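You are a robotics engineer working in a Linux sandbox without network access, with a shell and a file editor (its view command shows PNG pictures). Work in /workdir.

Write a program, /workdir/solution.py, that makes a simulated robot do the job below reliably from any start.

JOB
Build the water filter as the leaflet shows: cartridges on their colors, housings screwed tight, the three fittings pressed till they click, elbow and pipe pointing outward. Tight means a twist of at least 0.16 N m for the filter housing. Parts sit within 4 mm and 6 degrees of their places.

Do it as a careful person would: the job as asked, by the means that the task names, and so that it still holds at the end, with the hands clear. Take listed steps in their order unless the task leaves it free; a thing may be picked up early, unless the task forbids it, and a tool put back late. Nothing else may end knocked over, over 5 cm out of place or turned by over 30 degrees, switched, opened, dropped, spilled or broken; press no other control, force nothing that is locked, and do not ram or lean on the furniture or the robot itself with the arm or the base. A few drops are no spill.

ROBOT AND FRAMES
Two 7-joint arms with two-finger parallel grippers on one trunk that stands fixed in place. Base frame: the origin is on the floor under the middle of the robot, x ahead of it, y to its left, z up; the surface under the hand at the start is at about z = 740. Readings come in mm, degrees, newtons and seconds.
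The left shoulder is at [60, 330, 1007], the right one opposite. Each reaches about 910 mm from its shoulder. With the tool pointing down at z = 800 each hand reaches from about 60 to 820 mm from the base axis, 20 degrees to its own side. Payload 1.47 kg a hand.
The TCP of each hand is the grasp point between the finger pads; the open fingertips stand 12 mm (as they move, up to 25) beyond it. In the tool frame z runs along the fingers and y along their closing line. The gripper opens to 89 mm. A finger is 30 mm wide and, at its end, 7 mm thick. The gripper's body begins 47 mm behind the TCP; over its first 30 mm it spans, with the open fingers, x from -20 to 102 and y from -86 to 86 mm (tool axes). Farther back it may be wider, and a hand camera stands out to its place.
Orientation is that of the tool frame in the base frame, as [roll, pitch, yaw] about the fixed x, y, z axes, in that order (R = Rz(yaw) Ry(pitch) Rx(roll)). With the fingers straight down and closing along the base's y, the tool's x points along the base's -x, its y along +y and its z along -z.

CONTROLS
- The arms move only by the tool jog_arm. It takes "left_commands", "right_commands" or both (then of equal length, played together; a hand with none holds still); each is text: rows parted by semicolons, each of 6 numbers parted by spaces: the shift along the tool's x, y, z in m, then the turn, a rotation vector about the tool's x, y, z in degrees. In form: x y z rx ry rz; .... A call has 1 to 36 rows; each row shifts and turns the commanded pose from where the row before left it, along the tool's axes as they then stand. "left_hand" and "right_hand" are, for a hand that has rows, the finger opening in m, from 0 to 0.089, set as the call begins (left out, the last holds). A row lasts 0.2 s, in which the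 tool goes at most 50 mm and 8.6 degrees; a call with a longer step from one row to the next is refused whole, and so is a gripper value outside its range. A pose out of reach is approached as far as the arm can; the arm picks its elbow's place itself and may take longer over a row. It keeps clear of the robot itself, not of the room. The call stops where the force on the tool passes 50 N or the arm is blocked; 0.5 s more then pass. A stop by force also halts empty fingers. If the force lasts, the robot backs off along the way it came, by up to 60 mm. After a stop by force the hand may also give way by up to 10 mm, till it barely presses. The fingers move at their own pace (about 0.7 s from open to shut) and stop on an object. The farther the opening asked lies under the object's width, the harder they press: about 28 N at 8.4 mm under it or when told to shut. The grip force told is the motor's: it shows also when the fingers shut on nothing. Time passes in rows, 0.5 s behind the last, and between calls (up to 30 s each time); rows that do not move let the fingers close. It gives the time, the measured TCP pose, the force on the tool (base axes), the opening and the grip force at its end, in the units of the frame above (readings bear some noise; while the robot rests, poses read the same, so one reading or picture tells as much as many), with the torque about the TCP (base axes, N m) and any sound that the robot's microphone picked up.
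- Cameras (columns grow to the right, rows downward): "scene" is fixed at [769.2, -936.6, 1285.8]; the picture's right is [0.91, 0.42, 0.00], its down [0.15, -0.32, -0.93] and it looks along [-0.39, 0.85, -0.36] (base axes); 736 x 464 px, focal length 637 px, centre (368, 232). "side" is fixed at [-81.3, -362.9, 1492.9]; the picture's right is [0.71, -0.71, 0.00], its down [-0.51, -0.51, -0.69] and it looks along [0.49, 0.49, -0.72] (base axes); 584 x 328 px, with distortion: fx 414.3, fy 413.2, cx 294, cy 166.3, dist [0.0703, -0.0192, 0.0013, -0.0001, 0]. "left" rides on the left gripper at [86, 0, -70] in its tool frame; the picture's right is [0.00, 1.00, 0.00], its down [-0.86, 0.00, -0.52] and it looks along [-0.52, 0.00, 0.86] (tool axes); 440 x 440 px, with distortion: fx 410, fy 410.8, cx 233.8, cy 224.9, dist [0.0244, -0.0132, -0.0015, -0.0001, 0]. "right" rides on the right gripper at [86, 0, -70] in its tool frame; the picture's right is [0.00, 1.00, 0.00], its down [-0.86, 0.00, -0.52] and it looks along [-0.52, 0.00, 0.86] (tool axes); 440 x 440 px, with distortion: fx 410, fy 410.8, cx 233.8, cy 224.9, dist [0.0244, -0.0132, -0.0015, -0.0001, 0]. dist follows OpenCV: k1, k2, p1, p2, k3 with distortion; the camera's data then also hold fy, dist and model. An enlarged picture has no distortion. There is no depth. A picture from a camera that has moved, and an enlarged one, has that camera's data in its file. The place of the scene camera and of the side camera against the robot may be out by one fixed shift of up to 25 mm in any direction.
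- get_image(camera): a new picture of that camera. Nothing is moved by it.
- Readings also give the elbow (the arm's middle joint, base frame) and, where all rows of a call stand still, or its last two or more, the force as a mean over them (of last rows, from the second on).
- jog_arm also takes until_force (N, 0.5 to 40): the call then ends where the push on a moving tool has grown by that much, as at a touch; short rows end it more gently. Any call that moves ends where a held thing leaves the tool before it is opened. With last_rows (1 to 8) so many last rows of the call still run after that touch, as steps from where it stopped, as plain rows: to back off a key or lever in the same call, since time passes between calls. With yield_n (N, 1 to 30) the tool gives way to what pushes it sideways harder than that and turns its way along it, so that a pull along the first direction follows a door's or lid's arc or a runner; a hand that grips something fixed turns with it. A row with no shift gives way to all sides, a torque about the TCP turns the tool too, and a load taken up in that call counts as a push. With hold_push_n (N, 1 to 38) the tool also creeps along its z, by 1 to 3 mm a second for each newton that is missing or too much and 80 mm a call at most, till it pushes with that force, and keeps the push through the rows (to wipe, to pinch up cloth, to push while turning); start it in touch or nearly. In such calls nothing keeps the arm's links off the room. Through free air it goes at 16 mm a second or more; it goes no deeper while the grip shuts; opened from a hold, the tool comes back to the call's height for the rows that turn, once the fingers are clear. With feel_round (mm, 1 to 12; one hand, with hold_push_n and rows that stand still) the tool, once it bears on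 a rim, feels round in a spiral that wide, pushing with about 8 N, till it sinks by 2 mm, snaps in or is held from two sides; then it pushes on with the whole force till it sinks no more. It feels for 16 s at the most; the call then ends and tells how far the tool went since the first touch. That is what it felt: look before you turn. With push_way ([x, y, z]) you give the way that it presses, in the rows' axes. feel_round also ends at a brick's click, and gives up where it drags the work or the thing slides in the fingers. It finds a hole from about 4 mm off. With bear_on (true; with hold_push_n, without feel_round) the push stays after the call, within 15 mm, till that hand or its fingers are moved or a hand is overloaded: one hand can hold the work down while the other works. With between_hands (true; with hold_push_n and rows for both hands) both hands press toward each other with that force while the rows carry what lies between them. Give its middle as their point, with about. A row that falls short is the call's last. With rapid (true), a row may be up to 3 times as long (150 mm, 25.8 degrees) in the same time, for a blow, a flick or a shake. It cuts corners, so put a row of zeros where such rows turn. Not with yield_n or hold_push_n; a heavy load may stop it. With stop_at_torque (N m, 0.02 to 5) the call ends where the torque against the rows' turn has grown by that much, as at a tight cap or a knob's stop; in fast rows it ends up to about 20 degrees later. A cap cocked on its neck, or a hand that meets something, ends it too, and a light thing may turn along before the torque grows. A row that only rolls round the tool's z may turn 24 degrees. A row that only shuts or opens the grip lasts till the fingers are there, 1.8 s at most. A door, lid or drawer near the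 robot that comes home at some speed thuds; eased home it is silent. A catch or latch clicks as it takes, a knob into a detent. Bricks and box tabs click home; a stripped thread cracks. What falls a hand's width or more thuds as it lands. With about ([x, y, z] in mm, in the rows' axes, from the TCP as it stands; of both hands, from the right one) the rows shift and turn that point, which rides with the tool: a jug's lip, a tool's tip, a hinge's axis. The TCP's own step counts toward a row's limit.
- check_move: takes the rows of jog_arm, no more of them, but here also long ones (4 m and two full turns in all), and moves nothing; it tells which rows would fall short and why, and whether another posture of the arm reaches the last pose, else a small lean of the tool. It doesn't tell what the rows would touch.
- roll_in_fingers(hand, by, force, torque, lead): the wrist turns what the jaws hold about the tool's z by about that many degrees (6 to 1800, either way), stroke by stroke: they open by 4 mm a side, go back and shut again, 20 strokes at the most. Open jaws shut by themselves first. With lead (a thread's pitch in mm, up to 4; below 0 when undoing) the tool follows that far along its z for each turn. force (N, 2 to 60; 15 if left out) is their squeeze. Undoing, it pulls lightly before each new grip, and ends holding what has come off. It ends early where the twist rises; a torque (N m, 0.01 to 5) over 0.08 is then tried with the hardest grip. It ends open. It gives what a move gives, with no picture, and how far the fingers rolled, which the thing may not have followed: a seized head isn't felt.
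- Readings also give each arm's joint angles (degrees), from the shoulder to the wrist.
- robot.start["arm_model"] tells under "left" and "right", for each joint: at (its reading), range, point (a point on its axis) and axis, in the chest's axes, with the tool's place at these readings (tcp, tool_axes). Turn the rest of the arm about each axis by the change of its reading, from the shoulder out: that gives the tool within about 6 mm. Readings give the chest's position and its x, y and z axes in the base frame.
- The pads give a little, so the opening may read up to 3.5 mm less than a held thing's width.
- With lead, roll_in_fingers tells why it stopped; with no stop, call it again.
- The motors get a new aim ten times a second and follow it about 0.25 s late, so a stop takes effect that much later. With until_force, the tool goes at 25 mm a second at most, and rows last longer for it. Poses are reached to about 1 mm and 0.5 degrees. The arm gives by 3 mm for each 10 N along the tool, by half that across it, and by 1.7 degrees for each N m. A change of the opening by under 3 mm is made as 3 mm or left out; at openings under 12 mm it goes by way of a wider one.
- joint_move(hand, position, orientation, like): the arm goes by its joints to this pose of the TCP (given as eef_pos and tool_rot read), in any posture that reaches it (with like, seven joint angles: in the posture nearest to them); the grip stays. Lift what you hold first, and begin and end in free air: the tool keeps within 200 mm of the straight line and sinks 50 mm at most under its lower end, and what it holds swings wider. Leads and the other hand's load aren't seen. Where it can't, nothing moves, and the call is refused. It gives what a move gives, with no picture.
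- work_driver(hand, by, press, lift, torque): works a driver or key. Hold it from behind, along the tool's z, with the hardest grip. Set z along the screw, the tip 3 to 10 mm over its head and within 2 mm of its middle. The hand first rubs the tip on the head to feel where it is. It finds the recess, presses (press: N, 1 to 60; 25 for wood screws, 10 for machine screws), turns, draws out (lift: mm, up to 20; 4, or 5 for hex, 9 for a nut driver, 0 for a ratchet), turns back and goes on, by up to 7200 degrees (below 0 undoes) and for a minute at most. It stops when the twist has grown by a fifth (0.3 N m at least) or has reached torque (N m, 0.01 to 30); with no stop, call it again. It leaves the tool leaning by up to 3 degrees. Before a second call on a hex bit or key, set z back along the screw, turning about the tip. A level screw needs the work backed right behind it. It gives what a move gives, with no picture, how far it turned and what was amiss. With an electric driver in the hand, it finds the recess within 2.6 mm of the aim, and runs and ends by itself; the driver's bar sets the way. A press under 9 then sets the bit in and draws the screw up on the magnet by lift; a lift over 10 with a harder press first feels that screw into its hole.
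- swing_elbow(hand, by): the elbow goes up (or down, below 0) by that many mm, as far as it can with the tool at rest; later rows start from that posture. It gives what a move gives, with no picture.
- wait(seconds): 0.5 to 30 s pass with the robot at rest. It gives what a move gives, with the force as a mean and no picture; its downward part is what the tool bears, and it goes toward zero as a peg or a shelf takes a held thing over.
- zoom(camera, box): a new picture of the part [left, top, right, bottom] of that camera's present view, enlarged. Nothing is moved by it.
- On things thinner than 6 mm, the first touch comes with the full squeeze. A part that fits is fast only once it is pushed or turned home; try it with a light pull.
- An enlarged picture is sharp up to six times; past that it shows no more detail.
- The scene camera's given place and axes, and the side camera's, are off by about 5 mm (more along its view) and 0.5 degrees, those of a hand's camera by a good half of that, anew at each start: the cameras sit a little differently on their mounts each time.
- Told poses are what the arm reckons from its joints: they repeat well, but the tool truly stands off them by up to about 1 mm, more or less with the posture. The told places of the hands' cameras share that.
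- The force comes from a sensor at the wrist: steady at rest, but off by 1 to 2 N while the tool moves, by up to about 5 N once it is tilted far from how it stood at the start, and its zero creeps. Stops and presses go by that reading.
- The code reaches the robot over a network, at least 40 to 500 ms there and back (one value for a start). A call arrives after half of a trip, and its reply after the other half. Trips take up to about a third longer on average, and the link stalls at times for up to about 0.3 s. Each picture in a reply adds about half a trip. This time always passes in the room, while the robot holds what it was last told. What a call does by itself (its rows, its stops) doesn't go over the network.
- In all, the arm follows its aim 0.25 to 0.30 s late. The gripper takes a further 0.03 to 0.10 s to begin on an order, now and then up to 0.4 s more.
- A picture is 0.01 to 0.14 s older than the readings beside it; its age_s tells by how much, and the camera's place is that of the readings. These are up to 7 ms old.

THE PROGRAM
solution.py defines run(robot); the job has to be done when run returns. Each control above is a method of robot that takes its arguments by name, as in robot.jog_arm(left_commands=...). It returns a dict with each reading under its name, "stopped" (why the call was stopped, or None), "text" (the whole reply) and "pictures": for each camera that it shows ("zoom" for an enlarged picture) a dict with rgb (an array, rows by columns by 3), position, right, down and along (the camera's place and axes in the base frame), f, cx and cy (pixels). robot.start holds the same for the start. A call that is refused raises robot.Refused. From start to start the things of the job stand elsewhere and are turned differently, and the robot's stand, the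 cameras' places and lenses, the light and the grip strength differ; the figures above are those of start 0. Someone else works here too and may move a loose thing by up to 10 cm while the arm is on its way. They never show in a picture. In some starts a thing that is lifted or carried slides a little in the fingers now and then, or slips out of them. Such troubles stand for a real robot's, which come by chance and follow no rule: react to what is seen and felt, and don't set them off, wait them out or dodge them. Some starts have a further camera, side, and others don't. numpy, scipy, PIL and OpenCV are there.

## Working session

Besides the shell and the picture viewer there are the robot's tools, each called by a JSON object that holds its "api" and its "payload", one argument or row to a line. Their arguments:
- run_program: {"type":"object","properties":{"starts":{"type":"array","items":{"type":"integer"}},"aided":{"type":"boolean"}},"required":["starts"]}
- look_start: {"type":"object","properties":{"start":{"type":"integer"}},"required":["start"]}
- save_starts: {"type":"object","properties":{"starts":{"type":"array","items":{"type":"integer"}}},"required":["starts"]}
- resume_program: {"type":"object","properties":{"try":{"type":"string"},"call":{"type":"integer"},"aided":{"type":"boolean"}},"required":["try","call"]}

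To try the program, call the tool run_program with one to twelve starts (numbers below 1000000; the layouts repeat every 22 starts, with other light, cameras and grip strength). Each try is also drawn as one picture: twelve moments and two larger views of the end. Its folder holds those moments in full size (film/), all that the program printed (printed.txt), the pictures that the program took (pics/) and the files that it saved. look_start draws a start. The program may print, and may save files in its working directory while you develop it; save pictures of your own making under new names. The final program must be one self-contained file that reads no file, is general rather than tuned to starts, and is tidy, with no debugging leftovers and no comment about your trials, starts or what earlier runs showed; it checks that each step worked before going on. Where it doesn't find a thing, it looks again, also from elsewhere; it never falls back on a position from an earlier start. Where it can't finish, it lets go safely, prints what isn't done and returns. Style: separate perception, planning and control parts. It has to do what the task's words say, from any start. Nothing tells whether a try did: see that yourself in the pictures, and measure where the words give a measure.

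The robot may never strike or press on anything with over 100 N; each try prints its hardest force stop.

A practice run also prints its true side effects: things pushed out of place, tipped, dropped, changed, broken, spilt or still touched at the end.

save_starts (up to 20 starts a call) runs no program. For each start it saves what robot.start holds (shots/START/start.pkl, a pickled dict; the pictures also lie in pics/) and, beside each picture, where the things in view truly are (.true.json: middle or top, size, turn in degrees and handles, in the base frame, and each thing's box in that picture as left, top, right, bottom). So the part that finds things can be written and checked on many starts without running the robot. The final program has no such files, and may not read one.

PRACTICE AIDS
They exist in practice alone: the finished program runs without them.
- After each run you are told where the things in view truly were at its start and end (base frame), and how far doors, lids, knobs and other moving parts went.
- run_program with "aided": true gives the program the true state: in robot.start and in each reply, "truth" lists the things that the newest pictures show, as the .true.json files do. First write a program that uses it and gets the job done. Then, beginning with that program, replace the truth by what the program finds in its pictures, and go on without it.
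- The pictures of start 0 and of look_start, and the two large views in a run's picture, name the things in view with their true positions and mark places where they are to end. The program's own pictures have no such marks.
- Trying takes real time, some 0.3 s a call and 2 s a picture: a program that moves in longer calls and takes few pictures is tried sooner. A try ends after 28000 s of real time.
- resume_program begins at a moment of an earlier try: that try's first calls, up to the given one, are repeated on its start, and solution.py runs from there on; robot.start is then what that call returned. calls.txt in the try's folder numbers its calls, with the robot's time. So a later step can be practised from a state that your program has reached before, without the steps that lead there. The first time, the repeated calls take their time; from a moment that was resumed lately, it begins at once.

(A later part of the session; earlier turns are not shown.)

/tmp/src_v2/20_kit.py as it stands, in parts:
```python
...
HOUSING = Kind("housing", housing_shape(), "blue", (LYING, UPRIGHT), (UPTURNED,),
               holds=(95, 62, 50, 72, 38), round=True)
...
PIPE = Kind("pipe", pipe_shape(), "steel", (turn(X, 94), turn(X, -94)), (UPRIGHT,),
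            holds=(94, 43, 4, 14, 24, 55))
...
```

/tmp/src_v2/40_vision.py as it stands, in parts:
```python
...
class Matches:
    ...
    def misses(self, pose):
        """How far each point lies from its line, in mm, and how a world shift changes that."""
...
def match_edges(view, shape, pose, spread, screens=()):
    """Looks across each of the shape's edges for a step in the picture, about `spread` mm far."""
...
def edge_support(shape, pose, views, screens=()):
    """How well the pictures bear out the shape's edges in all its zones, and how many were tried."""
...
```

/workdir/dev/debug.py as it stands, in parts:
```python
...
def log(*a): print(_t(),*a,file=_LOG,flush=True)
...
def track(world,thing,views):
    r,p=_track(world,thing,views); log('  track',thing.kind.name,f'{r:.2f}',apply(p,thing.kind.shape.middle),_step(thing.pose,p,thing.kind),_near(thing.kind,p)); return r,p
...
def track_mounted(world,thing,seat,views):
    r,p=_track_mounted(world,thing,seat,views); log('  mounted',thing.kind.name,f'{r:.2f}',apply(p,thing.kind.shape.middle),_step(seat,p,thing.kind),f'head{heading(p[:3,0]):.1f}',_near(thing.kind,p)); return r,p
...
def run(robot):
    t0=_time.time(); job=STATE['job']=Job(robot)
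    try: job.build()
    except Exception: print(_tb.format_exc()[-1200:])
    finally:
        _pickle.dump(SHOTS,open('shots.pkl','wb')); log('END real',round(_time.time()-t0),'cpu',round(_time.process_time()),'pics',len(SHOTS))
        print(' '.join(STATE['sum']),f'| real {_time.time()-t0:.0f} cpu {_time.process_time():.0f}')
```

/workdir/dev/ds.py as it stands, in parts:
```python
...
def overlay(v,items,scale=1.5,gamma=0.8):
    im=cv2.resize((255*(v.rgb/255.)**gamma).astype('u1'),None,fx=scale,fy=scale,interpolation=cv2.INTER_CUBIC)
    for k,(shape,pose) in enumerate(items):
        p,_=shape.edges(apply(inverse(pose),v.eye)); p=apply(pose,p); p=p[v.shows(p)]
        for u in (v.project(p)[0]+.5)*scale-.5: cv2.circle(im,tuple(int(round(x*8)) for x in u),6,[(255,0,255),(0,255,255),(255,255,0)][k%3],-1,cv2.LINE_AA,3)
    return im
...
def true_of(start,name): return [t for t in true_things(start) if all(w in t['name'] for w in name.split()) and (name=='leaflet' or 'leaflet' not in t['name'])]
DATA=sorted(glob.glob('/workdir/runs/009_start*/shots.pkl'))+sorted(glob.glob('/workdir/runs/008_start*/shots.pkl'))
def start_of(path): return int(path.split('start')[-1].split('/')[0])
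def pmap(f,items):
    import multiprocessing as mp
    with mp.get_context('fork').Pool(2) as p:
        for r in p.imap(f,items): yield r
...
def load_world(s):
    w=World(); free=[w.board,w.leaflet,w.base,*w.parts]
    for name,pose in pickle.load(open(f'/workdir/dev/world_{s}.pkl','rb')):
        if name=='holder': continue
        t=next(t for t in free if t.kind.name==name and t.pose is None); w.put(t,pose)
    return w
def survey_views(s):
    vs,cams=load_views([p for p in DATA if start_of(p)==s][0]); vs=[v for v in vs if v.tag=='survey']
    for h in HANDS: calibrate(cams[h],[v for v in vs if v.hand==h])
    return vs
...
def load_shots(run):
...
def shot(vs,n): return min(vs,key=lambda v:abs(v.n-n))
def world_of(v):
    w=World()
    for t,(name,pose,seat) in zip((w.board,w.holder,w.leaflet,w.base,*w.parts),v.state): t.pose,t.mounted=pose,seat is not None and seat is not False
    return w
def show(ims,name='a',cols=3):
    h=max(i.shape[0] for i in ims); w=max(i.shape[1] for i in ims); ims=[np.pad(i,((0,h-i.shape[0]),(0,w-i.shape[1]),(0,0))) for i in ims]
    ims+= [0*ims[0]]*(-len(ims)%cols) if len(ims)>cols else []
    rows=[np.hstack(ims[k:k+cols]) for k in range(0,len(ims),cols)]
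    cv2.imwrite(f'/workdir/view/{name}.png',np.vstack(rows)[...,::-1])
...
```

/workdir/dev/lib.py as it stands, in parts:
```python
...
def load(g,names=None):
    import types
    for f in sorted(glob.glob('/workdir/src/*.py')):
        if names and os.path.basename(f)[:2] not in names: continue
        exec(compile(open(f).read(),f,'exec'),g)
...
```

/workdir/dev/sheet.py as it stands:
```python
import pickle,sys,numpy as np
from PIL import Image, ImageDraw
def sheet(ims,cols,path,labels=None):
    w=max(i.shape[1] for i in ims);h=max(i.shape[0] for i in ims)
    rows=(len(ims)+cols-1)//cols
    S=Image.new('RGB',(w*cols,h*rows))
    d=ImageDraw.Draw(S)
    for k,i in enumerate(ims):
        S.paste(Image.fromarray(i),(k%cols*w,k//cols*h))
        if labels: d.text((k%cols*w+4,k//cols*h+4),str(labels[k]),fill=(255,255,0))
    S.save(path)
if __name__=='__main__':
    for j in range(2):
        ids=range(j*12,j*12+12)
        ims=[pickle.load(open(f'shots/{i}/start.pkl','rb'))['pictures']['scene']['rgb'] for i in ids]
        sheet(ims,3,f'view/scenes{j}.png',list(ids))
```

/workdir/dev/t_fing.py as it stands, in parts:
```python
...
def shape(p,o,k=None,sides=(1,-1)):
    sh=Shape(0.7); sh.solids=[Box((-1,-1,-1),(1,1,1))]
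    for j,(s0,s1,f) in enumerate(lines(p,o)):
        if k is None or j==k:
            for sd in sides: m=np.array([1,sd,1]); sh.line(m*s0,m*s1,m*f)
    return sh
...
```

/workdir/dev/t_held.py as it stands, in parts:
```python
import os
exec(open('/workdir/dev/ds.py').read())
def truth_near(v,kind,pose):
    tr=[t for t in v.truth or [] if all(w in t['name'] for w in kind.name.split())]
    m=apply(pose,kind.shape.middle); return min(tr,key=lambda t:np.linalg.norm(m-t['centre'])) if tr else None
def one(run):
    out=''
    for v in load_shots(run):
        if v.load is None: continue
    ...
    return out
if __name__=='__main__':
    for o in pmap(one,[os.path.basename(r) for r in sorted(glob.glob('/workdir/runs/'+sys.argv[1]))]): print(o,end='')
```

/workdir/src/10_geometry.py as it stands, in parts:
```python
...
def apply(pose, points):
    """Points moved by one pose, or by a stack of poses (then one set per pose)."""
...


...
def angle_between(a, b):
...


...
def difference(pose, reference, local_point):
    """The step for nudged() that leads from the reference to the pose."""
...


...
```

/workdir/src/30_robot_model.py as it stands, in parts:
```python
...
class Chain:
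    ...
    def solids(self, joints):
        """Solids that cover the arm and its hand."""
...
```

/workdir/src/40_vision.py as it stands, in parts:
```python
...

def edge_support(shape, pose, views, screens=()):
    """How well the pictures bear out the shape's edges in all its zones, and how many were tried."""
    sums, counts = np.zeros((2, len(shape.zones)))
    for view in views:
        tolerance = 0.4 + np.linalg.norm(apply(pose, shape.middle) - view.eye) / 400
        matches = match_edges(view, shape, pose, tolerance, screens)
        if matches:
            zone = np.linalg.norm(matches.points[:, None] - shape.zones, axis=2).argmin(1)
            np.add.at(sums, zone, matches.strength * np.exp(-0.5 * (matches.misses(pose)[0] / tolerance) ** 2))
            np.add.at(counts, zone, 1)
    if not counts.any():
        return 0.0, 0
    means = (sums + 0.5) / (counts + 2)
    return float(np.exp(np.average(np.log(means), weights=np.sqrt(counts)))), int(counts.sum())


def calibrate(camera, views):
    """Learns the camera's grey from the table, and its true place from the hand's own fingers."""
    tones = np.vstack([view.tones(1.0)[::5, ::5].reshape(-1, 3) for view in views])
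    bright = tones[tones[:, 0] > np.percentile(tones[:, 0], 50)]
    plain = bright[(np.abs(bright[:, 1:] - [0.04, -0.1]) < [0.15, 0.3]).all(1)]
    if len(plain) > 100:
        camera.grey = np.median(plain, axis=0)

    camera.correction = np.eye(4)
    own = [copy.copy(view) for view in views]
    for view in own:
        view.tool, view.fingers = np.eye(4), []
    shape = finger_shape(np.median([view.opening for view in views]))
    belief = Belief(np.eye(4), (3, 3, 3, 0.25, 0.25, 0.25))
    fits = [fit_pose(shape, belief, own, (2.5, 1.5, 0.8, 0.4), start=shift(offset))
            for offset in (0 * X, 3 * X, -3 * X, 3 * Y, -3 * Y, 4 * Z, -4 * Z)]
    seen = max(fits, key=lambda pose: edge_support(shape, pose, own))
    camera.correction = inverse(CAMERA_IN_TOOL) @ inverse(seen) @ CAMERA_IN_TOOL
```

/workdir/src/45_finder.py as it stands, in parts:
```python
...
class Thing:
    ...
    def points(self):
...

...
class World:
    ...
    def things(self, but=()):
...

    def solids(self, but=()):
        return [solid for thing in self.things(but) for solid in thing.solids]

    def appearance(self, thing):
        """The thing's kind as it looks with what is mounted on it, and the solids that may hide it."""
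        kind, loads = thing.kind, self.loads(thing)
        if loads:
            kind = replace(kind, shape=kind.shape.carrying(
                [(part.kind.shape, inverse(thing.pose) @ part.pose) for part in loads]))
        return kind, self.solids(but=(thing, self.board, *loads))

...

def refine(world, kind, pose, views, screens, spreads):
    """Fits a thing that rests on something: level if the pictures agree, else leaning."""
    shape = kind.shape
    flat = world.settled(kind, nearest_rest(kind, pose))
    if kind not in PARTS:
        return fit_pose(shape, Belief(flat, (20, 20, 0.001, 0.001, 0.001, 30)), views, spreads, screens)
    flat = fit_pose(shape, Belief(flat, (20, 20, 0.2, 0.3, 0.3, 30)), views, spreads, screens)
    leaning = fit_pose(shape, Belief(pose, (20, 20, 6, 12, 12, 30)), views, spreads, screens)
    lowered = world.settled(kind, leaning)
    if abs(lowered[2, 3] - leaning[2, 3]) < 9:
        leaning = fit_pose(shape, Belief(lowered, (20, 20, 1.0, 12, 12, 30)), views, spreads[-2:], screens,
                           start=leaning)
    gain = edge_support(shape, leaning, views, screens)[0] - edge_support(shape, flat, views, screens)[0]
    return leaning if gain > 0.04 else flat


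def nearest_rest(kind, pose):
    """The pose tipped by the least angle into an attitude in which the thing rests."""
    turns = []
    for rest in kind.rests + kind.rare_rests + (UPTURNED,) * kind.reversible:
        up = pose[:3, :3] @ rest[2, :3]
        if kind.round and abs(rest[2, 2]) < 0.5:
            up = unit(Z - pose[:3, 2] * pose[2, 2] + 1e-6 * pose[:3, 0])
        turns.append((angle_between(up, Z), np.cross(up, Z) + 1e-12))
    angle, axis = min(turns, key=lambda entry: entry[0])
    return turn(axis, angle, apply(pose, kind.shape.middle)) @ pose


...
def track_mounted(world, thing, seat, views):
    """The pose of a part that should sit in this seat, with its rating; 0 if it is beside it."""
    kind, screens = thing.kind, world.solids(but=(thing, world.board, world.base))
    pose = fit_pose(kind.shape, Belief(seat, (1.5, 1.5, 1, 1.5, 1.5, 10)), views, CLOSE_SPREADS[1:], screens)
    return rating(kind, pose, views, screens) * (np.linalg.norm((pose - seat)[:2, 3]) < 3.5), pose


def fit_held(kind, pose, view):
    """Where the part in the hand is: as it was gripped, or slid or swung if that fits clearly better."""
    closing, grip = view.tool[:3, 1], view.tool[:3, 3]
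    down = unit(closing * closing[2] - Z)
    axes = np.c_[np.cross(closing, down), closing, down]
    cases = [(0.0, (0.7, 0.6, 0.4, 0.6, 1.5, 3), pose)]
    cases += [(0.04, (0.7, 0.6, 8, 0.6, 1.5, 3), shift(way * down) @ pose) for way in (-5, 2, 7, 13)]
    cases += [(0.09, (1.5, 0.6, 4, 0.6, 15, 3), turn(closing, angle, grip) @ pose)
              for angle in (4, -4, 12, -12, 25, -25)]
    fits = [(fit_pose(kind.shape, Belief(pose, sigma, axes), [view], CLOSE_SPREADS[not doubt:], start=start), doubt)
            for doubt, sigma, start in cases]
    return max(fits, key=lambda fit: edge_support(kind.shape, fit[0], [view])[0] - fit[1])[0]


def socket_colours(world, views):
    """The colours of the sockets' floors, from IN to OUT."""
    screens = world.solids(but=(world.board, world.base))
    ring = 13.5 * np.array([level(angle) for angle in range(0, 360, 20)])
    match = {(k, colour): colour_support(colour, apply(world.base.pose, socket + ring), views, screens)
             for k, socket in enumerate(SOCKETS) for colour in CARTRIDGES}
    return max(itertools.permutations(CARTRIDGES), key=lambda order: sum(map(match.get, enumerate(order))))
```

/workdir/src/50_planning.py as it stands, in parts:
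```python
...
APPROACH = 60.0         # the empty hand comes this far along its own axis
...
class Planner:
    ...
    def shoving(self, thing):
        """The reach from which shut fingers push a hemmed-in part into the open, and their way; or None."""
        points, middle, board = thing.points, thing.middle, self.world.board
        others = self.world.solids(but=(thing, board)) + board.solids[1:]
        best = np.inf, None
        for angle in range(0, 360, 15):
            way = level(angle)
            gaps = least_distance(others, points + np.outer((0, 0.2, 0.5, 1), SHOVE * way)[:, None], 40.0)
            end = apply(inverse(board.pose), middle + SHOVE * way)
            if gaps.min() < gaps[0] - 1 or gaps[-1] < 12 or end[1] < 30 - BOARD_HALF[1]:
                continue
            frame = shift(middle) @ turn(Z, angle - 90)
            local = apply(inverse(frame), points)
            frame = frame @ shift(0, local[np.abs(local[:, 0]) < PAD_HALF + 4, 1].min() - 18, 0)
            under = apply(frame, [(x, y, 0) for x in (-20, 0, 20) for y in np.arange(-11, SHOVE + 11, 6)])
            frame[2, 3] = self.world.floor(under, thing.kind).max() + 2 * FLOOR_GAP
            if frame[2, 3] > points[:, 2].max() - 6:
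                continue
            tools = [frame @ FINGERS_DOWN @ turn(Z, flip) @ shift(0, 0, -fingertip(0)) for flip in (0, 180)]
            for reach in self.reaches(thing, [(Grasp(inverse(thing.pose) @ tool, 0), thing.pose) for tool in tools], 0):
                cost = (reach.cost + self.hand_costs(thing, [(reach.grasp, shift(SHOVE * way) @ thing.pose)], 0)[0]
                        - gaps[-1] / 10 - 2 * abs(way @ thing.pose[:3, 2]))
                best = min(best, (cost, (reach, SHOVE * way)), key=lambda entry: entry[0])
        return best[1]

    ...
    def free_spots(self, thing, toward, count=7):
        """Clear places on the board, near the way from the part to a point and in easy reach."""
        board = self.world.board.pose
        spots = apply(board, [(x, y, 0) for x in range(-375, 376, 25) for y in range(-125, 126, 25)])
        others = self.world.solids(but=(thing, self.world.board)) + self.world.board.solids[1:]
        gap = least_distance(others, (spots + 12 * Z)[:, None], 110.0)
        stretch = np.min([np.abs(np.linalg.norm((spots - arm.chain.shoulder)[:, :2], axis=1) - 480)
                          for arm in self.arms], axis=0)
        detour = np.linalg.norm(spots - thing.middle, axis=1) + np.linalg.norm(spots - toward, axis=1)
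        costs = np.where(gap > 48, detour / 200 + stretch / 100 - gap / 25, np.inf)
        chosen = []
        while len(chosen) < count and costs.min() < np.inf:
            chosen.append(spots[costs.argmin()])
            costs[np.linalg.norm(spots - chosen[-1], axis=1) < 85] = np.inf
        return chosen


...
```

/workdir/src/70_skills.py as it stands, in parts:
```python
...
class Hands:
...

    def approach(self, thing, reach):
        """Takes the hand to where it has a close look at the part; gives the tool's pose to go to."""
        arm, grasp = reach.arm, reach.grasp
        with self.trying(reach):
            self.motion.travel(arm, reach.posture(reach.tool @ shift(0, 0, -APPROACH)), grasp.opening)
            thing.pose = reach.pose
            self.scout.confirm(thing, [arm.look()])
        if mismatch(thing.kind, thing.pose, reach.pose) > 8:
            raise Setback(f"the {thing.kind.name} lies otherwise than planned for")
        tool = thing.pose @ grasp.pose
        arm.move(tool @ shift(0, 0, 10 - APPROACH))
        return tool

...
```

View /workdir/view/a.png

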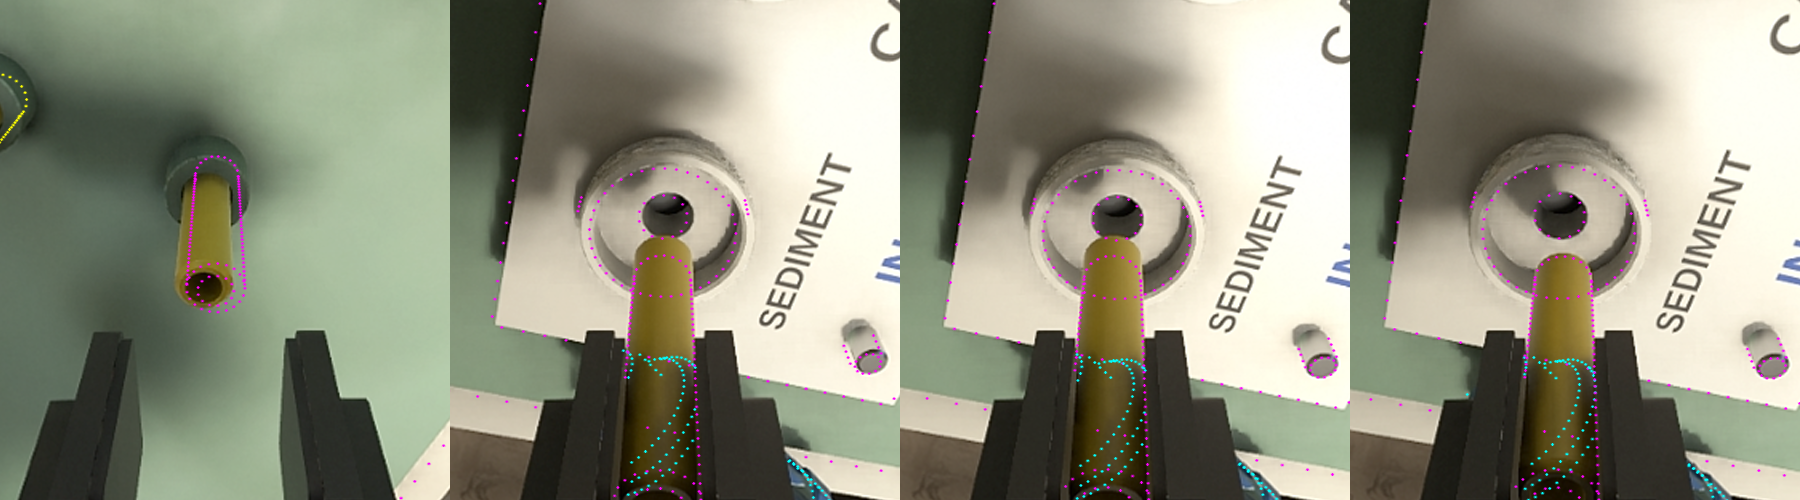

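```bash
cd /workdir && cat dev/t_det.py && python3 - <<'E'
import sys; sys.path.insert(0,'/workdir/dev'); from ed import *
cut('40','def edge_support(','def calibrate','''def edge_support(shape, pose, views, screens=()):
    """How well the pictures bear out the shape's edges in all its zones, and how many were tried.

    Edges that run in a rare direction, like the ends of a rod, count for more.
    """
    sums, counts = np.zeros((2, len(shape.zones)))
    for view in views:
        tolerance = 0.4 + np.linalg.norm(apply(pose, shape.middle) - view.eye) / 400
        matches = match_edges(view, shape, pose, tolerance, screens)
        if matches:
            zone = np.linalg.norm(matches.points[:, None] - shape.zones, axis=2).argmin(1)
            rarity = 1 / (0.1 + ((matches.normals @ matches.normals.T) ** 2).mean(1))
            rarity /= rarity.mean()
            fit = matches.strength * np.exp(-0.5 * (matches.misses(pose)[0] / tolerance) ** 2)
            np.add.at(sums, zone, rarity * fit)
            np.add.at(counts, zone, rarity)
    if not counts.any():
        return 0.0, 0
    means = (sums + 0.5) / (counts + 2)
    return float(np.exp(np.average(np.log(means), weights=np.sqrt(counts)))), round(counts.sum())


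''')
sub('45','''    def solids(self, but=()):
        return [solid for thing in self.things(but) for solid in thing.solids]
''','''    def solids(self, but=()):
        """What stands on the table and on the board, the board's own holders included."""
        return [solid for thing in self.things(but) for solid in thing.solids[thing is self.board:]]
''')
sub('45','self.solids(but=(thing, self.board, *loads))','self.solids(but=(thing, *loads))')
sub('45','world.solids(but=(thing, world.board, world.base))','world.solids(but=(thing, world.base))')
sub('45','world.solids(but=(world.board, world.base))','world.solids(but=(world.base,))')
sub('50','self.world.solids(but=(thing, self.world.board)) + self.world.board.solids[1:]','self.world.solids(but=(thing,))')
sub('50','self.world.solids(but=(thing, board)) + board.solids[1:]','self.world.solids(but=(thing,))')
sub('45','''for way in (-5, 2, 7, 13)]''','''for way in range(-5, 32, 6)]''')
sub('45','(0.7, 0.6, 8, 0.6, 1.5, 3)','(0.7, 0.6, 20, 0.6, 1.5, 3)')
E
grep -n 'solids(' src/*.py | grep -v 'def \|finger_solids'
cat > dev/t_track.py <<'E'
import os
exec(open('/workdir/dev/t_held.py').read().split('def one')[0])
def one(run):
    out=[]
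    for v in load_shots(run):
        if v.tag!='approach': continue
        w=world_of(v); tcp=apply(v.tool,APPROACH*Z); th=min([p for p in w.parts if p.pose is not None],key=lambda p:(np.linalg.norm(p.points-tcp,axis=1).min()-8*(p.kind is HOUSING))); kind=th.kind
        if len(sys.argv)>2 and sys.argv[2] not in kind.name: continue
        t=truth_near(v,kind,th.pose); r,p=track_mounted(w,th,th.pose,[v]) if th.mounted else track(w,th,[v]); d=difference(p,th.pose,kind.shape.middle)
        out.append(f"{run[1:3]}_{run.split('start')[1]}:{v.n} {kind.name[:5]}{'M'*th.mounted} r{r:.2f} d{d[:3]} r{np.degrees(d[3:])} err {t and apply(p,kind.shape.middle)-t['centre']} tilt {angle_between(p[:3,2],Z):.0f}/{t and t['tilt']}")
    return out
for o in pmap(one,[os.path.basename(r) for r in sorted(glob.glob('/workdir/runs/'+sys.argv[1]))]):
    for l in o: print(' '.join(l.split()).replace('[ ','['))
E
python3 dev/t_track.py '01[45]*' riser; python3 dev/t_held.py '015*' | sed 's/  */ /g;s/\[ /[/g' | grep 'riser\|t6:117\|t6:124\|t6:267'
```

```text
import os; os.environ['OMP_NUM_THREADS']=os.environ['OPENBLAS_NUM_THREADS']='1'
exec(open('/workdir/dev/ds.py').read())
def one(path):
    s=start_of(path); vs,cams=load_views(path); vs=[v for v in vs if v.tag=='survey']; t0=time.time()
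    for h in HANDS: calibrate(cams[h],[v for v in vs if v.hand==h])
    w=World(); line=f'{s}: '
    def do(th,search):
        nonlocal line
        t1=time.time(); r,pose=detect(w,th,vs,search); th.pose=pose
        tr=true_of(s,th.kind.name); ref=th.middle if th.kind is not LEAFLET else apply(pose,[0,96,0])
        e=min([np.linalg.norm((ref-t['centre'])[:2 if th.kind not in PARTS else 3]) for t in tr] or [-1])
        line+=f'{th.kind.name[:3]} {r:.2f}/{e:.0f}{"!!" if e>5 else ""} ' if (r<.55 or e>5) else ''
        T.append(round(time.time()-t1,1))
    T=[]
    do(w.board,Search(np.array([250,-200]),np.array([750,350]),10,np.arange(-100,-79,2)))
    do(w.leaflet,Search(w.board.pose[:3,3]+[185,-500,0],w.board.pose[:3,3]+[450,400,0],4,np.arange(-130,-49,3)))
    b=w.board.pose[:3,3]; S=Search(b+[-195,-560,0],b+[400,560,0])
    do(w.base,Search(S.low,S.high,6,np.arange(0,360,6)))
    for p in w.parts: do(p,S)
    line+='null: '
    for k in dict.fromkeys(PARTS):
        k.rare_rests=(); r,pose=detect(w,Thing(k),vs,S); line+='' if r<.3 else f'{k.name[:3]} {r:.2f}{apply(pose,k.shape.middle).round()} '
    pickle.dump([(t.kind.name,t.pose) for t in w.things()],open(f'/workdir/dev/world_{s}.pkl','wb'))
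    return line+f' t={time.time()-t0:.0f}'
sel=[p for p in DATA if len(sys.argv)<2 or str(start_of(p)) in sys.argv[1:]]
for l in pmap(one,sel): print(l,flush=True)
src/45_finder.py:66:        return kind, self.solids(but=(thing, *loads))
src/45_finder.py:318:    kind, screens = thing.kind, world.solids(but=(thing, world.base))
src/45_finder.py:339:    screens = world.solids(but=(world.base,))
src/50_planning.py:347:        return Room(self.world, but, other.chain.solids(other.parking if parked else other.joints))
src/50_planning.py:482:        others = self.world.solids(but=(thing,))
src/50_planning.py:553:        others = self.world.solids(but=(thing,))
14_1:36 riser r0.63 d[-0.4 -0. -0. ] r[0. -0. 8.3] err [-0.5 -0.3 -0. ] tilt 0/0
14_1:56 riser r0.61 d[-0.3 0.1 -0. ] r[0. 0. -10.3] err [-0.3 -0.3 -0. ] tilt 0/0
14_1:75 riser r0.59 d[-0.4 0.3 0. ] r[0. -0. -8.] err [0.3 0.3 -0. ] tilt 0/0
14_2:43 riser r0.65 d[0. -0.6 0. ] r[0. 0. 3.7] err [0.6 0.2 -0. ] tilt 0/0
14_2:72 riser r0.62 d[0.6 -0.7 0. ] r[-0. -0. 8.8] err [0.3 0.1 -0. ] tilt 0/0
14_2:92 riser r0.60 d[0.4 -0.5 -0. ] r[-0.1 0. -3.2] err [0.3 0.6 0. ] tilt 0/0
15_3:37 riser r0.71 d[1.5 -0.1 -0.4] r[-3.4 -0.4 -6.7] err [-0.9 -0.4 -0. ] tilt 0/0
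15_3:64 riser r0.71 d[1.6 0.6 0. ] r[0. 0. 2.6] err [-0.7 -0.1 -0. ] tilt 0/0
15_3:84 riser r0.67 d[1.8 0.5 0. ] r[-0. -0. -15.] err [-0.5 -0.6 -0. ] tilt 0/0
15_4:36 riser r0.71 d[3.1 0.1 0. ] r[-0. -0. 3.] err [0. 0.4 -0. ] tilt 0/0
15_4:71 riser r0.72 d[3.6 0.5 -0. ] r[-0. 0. -2.6] err [0.4 1.4 -0. ] tilt 0/0
15_4:91 riser r0.74 d[2.8 0.2 0. ] r[0. -0. 1.8] err [-0.3 0.8 0. ] tilt 0/0
15_5:37 riser r0.62 d[1.1 -2.9 0. ] r[-0. 0. 13.3] err [-0.3 0.2 -0. ] tilt 0/0
15_5:74 riser r0.64 d[1. -1.3 -0. ] r[0. 0. -8.3] err [-0.4 -0.9 -0. ] tilt 0/0
15_5:93 riser r0.64 d[1.5 -1. 0. ] r[-0. -0. -8.3] err [-0.3 -0.2 -0. ] tilt 0/0
15_6:36 riser r0.71 d[1.6 0.4 0. ] r[0. 0.1 0.3] err [0.2 -0.2 0. ] tilt 0/0
15_6:57 riser r0.69 d[0.8 0.3 -0. ] r[-0. 0. -3.5] err [-0.2 0.1 -0. ] tilt 0/0
15_6:77 riser r0.66 d[0.8 -0.2 0. ] r[-0.1 0. 9.8] err [-0.1 -0.5 -0. ] tilt 0/0
t3:46 riser s0.73>0.75 d[-0.3 -0.1 -0. ] r[-0.3 -0.5 -0.1] err [0.2 -0.2 0.2]>[-0.1 -0.3 0.2] tilt 1/0
t3:53 riser s0.75>0.75 d[0.1 -0. 0.1] r[-0.2 -0.2 -0. ] err [-0.4 -0.4 -0. ]>[-0.3 -0.4 0. ] tilt 0/1
t3:73 riser s0.70>0.78 d[-0.7 -0.1 -0.2] r[0.3 -0.1 -0. ] err [0.2 0.3 0.5]>[-0.5 0.2 0.3] tilt 0/0
t3:93 riser s0.67>0.69 d[-0.1 -0.1 0.1] r[-0.4 0.5 0.1] err [-3.4 0.5 0.7]>[-3.5 0.4 0.7] tilt 1/6
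t3:100 riser s0.70>0.70 d[0.1 -0.1 0.1] r[-0.3 0.2 0. ] err [-3.7 0.2 0.3]>[-3.6 0.1 0.4] tilt 0/5
t4:45 riser s0.69>0.79 d[0.1 0.1 2.8] r[-0.4 7. 1.2] err [-3.1 0. -0.2]>[-3. 0.1 2.6] tilt 7/6
t4:52 riser s0.70>0.70 d[0.2 0. 0.1] r[-0.2 0.1 0. ] err [-2.8 -0.7 0.3]>[-2.6 -0.6 0.4] tilt 0/6
t4:60 riser s0.71>0.76 d[0.7 -0. 0.3] r[-0.2 -0.6 -0.1] err [-2.2 -0.5 -0.3]>[-1.5 -0.5 -0. ] tilt 1/1
t4:80 riser s0.71>0.78 d[0.5 0.4 0.2] r[0.2 0. -0. ] err [-1.1 -0.2 -0.1]>[-0.6 0.2 0.1] tilt 0/0
t4:100 riser s0.67>0.78 d[-0.4 0.6 -0.1] r[-0.1 -0.4 -0. ] err [-0.6 -1. 0.2]>[-0.9 -0.4 0. ] tilt 1/0
t5:46 riser s0.62>0.73 d[0.1 0.3 3.2] r[-0.2 9.2 0.7] err [-3.6 -0.1 0. ]>[-3.6 0.2 3.2] tilt 10/6
t5:53 riser s0.63>0.64 d[0.1 0. 0.1] r[0.2 -0.6 0. ] err [-3.6 0.9 -0.2]>[-3.6 1. -0.1] tilt 0/6
t5:61 riser s0.63>0.68 d[0.2 -0.1 1.1] r[-0.2 1.9 0.2] err [-2. 0.6 1.1]>[-1.8 0.5 2.2] tilt 1/3
t5:83 riser s0.58>0.75 d[0.5 0.5 3.7] r[-0.3 9.8 1.1] err [-3.8 0.3 0.2]>[-3.3 0.8 3.9] tilt 9/5
t5:102 riser s0.69>0.73 d[0.1 -0.2 0.1] r[-0.5 -0.2 -0. ] err [-0.1 -0.2 0.6]>[-0.1 -0.3 0.7] tilt 1/0
t6:44 riser s0.74>0.77 d[-0.3 0.1 -0. ] r[-0.4 -0. -0. ] err [-0.4 0.1 0.7]>[-0.7 0.1 0.7] tilt 0/0
t6:66 riser s0.73>0.76 d[-0.5 0. -0.1] r[0. 0.2 -0. ] err [0.1 0.1 0.7]>[-0.4 0.1 0.6] tilt 0/0
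t6:86 riser s0.67>0.76 d[0.2 0.4 3.1] r[0. 7.8 -0. ] err [-2.7 0.1 -0.4]>[-2.6 0.5 2.7] tilt 8/6
t6:93 riser s0.67>0.68 d[0.2 -0. 0.1] r[-0.3 0.1 0. ] err [-3.4 -0.5 -0.1]>[-3.2 -0.5 -0.1] tilt 0/5
t6:117 white s0.30>0.72 d[0.4 -0. 22.8] r[0.1 0.8 -0. ] err [0.4 -0.2 -23.4]>[0.8 -0.3 -0.6] tilt 1/1
t6:124 white s0.37>0.73 d[0.2 0. 10.2] r[0.1 -1. 0. ] err [0.8 0.1 -11.5]>[1. 0.2 -1.4] tilt 1/1
t6:267 housi s0.47>0.73 d[0.2 -0.1 5.9] r[0.1 -0.2 0. ] err [0.8 0.1 -6.5]>[1. -0. -0.6] tilt 0/0
```

```bash
cd /workdir && python3 dev/t_track.py '01[45]*' | grep -v riser | python3 -c "
import sys,re
for l in sys.stdin:
    m=re.findall(r'\[([^\]]*)\]',l); v=[[float(x) for x in s.split()] for s in m]
    a,b=l.split()[-1].split('/')
    if 'pipe ' in l or 'elbow ' in l or len(v)<3 or max(map(abs,v[2]))>1.5 and 'pipe' not in l or b=='None' or abs(float(a)-float(b))>1 or float(l.split(' r0')[1].split()[0])<.52: print(l,end='')
"; grep -h 'detect pipe' runs/01[45]*/log.txt | cut -c1-120;  cat > /tmp/a.py <<'E'
exec(open('/workdir/dev/ds.py').read())
ims=[]
for run,n in (('015_start3',462),('015_start5',517),('015_start6',485),('015_start6',488)):
    v=shot(load_shots(run),n); w=world_of(v); th=w.parts[-1]; r,p=track(w,th,[v])
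    ims+=[overlay(v,[(PIPE.shape,th.pose),(PIPE.shape,p)],1.6)[:560,120:600]]
show(ims,cols=4)
E
python3 /tmp/a.py
```

```text
14_1:104 white r0.48 d[0.7 -0.3 -0. ] r[0. -0. -7.2] err [0.2 -0.5 0. ] tilt 0/0
14_1:173 housi r0.02 d[-1.3 0.3 -0. ] r[0. 0. 3.4] err [-17.2 66.9 -0.5] tilt 90/90
14_2:343 housi r0.18 d[-1.9 -0.3 2.7] r[-1.7 6.2 -1.3] err [16.7 -5. 28.7] tilt 6/90
14_2:445 housi r0.12 d[1. 0.1 -0. ] r[-0. -0. -0.] err [-13.4 -5.7 26. ] tilt 0/90
14_2:456 housi r0.22 d[-2.2 -1.6 -0. ] r[-0. 0. 1.8] err [-44.3 -41.6 -0.5] tilt 90/90
14_2:767 elbow r0.69 d[0.6 -0.9 -2.2] r[7.6 -7.4 -0.7] err [-0.7 -1. -0.6] tilt 90/90
14_2:785 elbow r0.78 d[-0.2 0.4 0. ] r[0. -0. 0.4] err [0.5 0.8 -0.6] tilt 90/90
14_2:856 pipe r0.53 d[-0.5 2.4 0.4] r[-8.7 2.5 2.9] err [0.4 2.1 4.3] tilt 90/90
14_2:859 pipe r0.48 d[0.4 0.4 0.6] r[-5.1 -0.3 -0.3] err [0.8 2.5 4.9] tilt 89/90
14_2:882 pipeM r0.41 d[-0.3 0.7 -0. ] r[0.3 0.2 2.5] err [0.9 -5.7 -0.9] tilt 0/0
15_3:115 white r0.51 d[1.4 0.6 -0. ] r[-0. -0.1 2.5] err [-0.4 0.2 0. ] tilt 0/0
15_3:387 elbow r0.71 d[2.3 0.6 0. ] r[-0. -0. -0.5] err [-0.6 0.4 -0.6] tilt 90/90
15_3:404 elbow r0.75 d[0.4 0.2 -0. ] r[-0. -0. 0.1] err [-0.6 -0.3 -0.6] tilt 90/90
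15_3:462 pipe r0.61 d[2.4 2.1 -1.6] r[4.4 3.7 1.6] err [-1.3 1.9 0. ] tilt 94/94
15_3:465 pipe r0.62 d[0.1 -0.4 -0. ] r[-0. 0. -0.] err [-1.1 1.5 0. ] tilt 94/94
15_3:501 pipeM r0.71 d[0.5 -0.7 -0.1] r[-1.8 -0.1 -0. ] err [-0.1 0.7 -1.4] tilt 2/0
15_4:231 housi r0.60 d[3.1 -2.4 1. ] r[-0.8 0.5 -1.2] err [0.6 -0.2 1.6] tilt 90/90
15_4:411 elbow r0.75 d[2.4 -0.9 -0. ] r[-0. 0. 0.8] err [0.3 0.5 -0.6] tilt 90/90
15_4:484 pipe r0.49 d[2.8 -2.7 -2.2] r[3.5 -8.1 1.6] err [0.5 -1.7 0.9] tilt 94/94
15_4:534 pipeM r0.55 d[0.7 0.6 0.1] r[1.3 -0.1 0.1] err [-0.3 2.2 -0.8] tilt 2/0
15_5:448 elbow r0.69 d[-0.1 0.6 0. ] r[0. 0. -0.4] err [0.2 0.8 -0.6] tilt 90/90
15_5:517 pipe r0.63 d[0.1 -1.2 -1.4] r[-6.1 -8.8 1.5] err [-0.7 -1.8 0. ] tilt 94/94
15_5:521 pipe r0.63 d[0.4 -0. 0. ] r[-0. 0. -0.1] err [-0.3 -1.8 0. ] tilt 94/94
15_5:555 pipeM r0.63 d[-0.1 -0.4 -0. ] r[-0.7 1.8 0.7] err [0.8 -1. -1.1] tilt 2/0
15_6:425 elbow r0.73 d[1.4 0.6 0. ] r[-0. 0. 0.6] err [0.4 -0.4 -0.6] tilt 90/90
15_6:485 pipe r0.59 d[2.5 -0.7 2.9] r[-0.5 11.9 -2.1] err [2.8 -1.4 2.9] tilt 94/94
15_6:488 pipe r0.53 d[-0.3 0.2 -2.9] r[0.5 -11.8 2.2] err [2.5 -1.2 0. ] tilt 94/94
15_6:491 pipe r0.53 d[0.1 0.1 -0. ] r[0. 0. -0.] err [2.6 -1.1 0. ] tilt 94/94
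15_6:526 pipeM r0.57 d[0.1 1.6 0. ] r[1.4 0.2 0.7] err [-1.4 0.7 -0.8] tilt 2/0
[26|44]   detect pipe 0.58 (array([ 483.8, -209. ,  761. ]), [0.0, 1.0, -0.07]) 9s
[26|34]   detect pipe 0.44 (array([ 638.1, -248.6,  760.9]), [0.0, 1.0, -0.07]) 73s
[39|80]   detect pipe 0.49 (array([ 639.9, -255.2,  760.9]), [-0.0, 1.0, -0.07]) 10s
[26|31]   detect pipe 0.58 (array([ 563.3, -270.2,  762.6]), [0.09, 1.0, -0.03]) 9s
[26|33]   detect pipe 0.50 (array([ 714.7, -256.1,  764.1]), [0.17, 0.97, -0.15]) 9s
[26|34]   detect pipe 0.54 (array([ 407.3, -208.6,  762.4]), [0.14, 0.97, -0.19]) 10s
[26|31]   detect pipe 0.59 (array([ 428.3, -369.7,  761. ]), [0.0, 1.0, -0.07]) 9s
```

View /workdir/view/a.png

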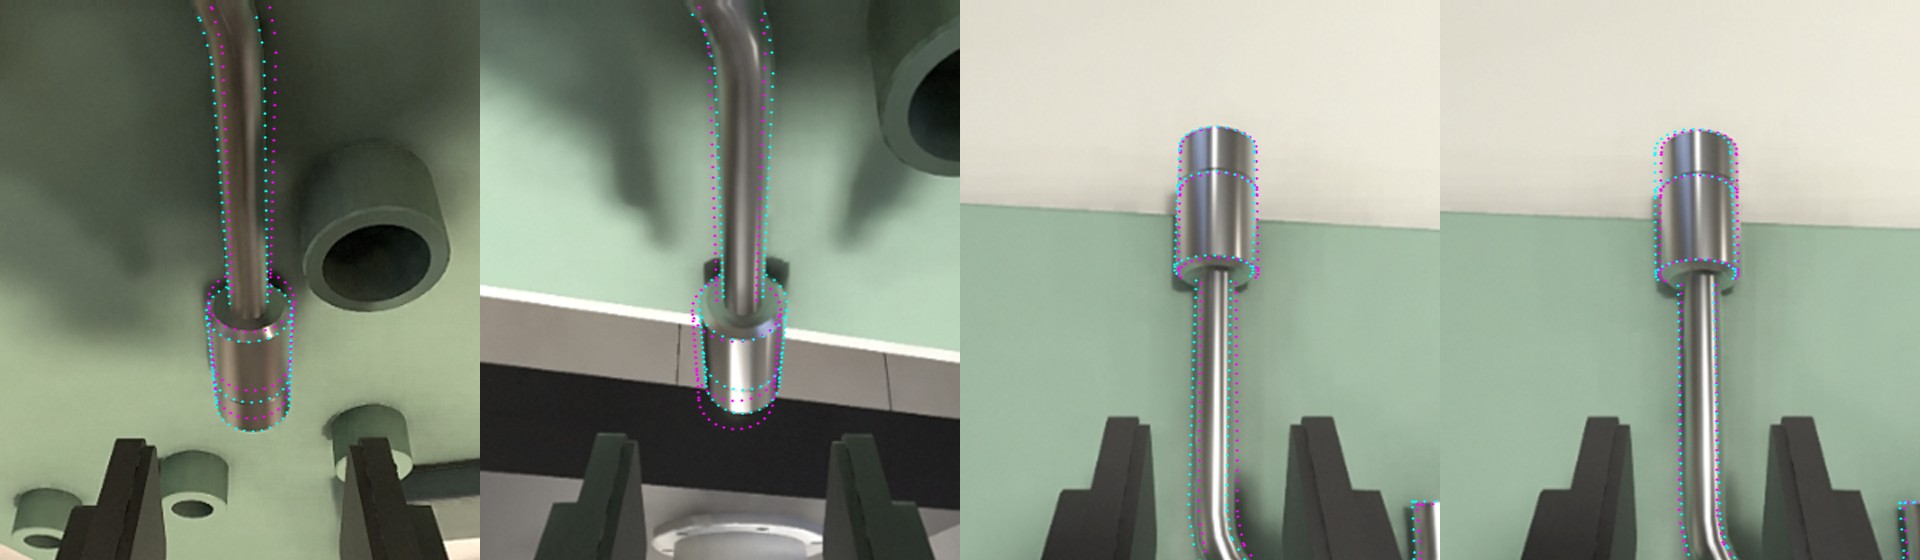

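```bash
cd /workdir && cat > /tmp/a.py <<'E'
import os; os.environ['OMP_NUM_THREADS']=os.environ['OPENBLAS_NUM_THREADS']='1'
exec(open('/workdir/dev/ds.py').read())
src=open('/workdir/src/45_finder.py').read(); i=src.index('def refine('); j=src.index('def nearest_rest')
G=[]
exec(src[i:j].replace('    return leaning if','    G.append((round(gain,2),round(angle_between(leaning[2,:3],flat[2,:3]))))\n    return leaning if'))
def one(run):
    out=[]
    for v in load_shots(run):
        if v.tag!='approach': continue
        w=world_of(v); tcp=apply(v.tool,APPROACH*Z); th=min([p for p in w.parts if p.pose is not None],key=lambda p:(np.linalg.norm(p.points-tcp,axis=1).min()-8*(p.kind is HOUSING)))
        if th.mounted: continue
        r,p=track(w,th,[v])
        if r>.36 and G[-1][0]>.015: out.append((th.kind.name[:5],v.n,G[-1]))
    return out
for o in pmap(one,[os.path.basename(r) for r in sorted(glob.glob('/workdir/runs/01[45]*'))]): print(o)
def two(s):
    vs=survey_views(s); w=load_world(s); out=[]
    for th in w.parts:
        kind,scr=w.appearance(th); p=refine(w,kind,th.pose,vs,scr,(4.5,3,2,1.2,1)); t=min(true_of(s,kind.name),key=lambda t:np.linalg.norm(th.middle-t['centre']))
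        if G[-1][0]>.025 or t['tilt'] not in (0,90,94): out.append((kind.name[:5],G[-1],t['tilt']))
    return s,out
for o in pmap(two,[start_of(p) for p in DATA]): print(o)
E
python3 /tmp/a.py; python3 - <<'E'
import json,glob
for s in range(22):
    o={}
    for f in glob.glob(f'/workdir/shots/{s}/pics/*.true.json'):
        for t in json.load(open(f))['things']:
            if t.get('tilt') not in (0,90,94,None) or ('pipe' in t['name'] and t['tilt']!=94): o[t['name']]=(t['tilt'],t['centre'])
    if o: print(s,o)
E
```

```text
[('black', 124, (0.02, 0)), ('orang', 144, (0.02, 0))]
[('housi', 184, (0.02, 2)), ('housi', 354, (0.05, 1)), ('housi', 467, (0.06, 1)), ('pipe', 856, (0.07, 9)), ('pipe', 859, (0.11, 14))]
[('black', 135, (0.02, 1)), ('housi', 233, (0.02, 1))]
[('housi', 175, (0.03, 1)), ('housi', 231, (0.04, 1)), ('housi', 287, (0.03, 1)), ('pipe', 484, (0.15, 2))]
[('housi', 177, (0.02, 0)), ('housi', 321, (0.03, 0))]
[('white', 108, (0.02, 0)), ('housi', 177, (0.03, 0)), ('housi', 231, (0.06, 1)), ('housi', 251, (0.02, 1)), ('housi', 327, (0.04, 2)), ('pipe', 485, (0.06, 12))]
(44, [('pipe', (-0.0, 3), 102)])
(45, [('black', (0.03, 0), 0)])
(47, [])
(48, [('knob', (0.09, 8), 0), ('elbow', (0.03, 8), 90), ('black', (0.03, 0), 0)])
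(49, [('pipe', (0.04, 11), 94)])
(50, [])
(52, [('knob', (0.03, 3), 0), ('pipe', (-0.0, 7), 87)])
(53, [('housi', (0.15, 4), 90), ('knob', (0.17, 28), 31), ('pipe', (0.04, 9), 94)])
(54, [('housi', (0.03, 1), 90), ('pipe', (0.07, 25), 78)])
(56, [('housi', (0.03, 2), 90)])
(57, [('elbow', (0.09, 25), 90)])
(58, [])
(22, [('knob', (0.1, 7), 0), ('pipe', (0.01, 11), 102)])
(23, [('orang', (0.03, 1), 0), ('white', (0.03, 0), 0)])
(24, [('riser', (0.03, 1), 0)])
(25, [('orang', (0.1, 1), 0)])
0 {'outlet pipe': (102, [597.0, 30.0, 760.0])}
2 {'outlet pipe': (90, [639.0, -255.0, 757.0])}
8 {'outlet pipe': (87, [379.0, -116.0, 755.0])}
9 {'red flow knob': (31, [399.0, -128.0, 757.0])}
10 {'outlet pipe': (78, [313.0, -150.0, 753.0])}
15 {'outlet pipe': (112, [410.0, -298.0, 757.0])}
18 {'outlet pipe': (86, [370.0, 34.0, 754.0])}
19 {'outlet pipe': (80, [275.0, -207.0, 754.0])}
```

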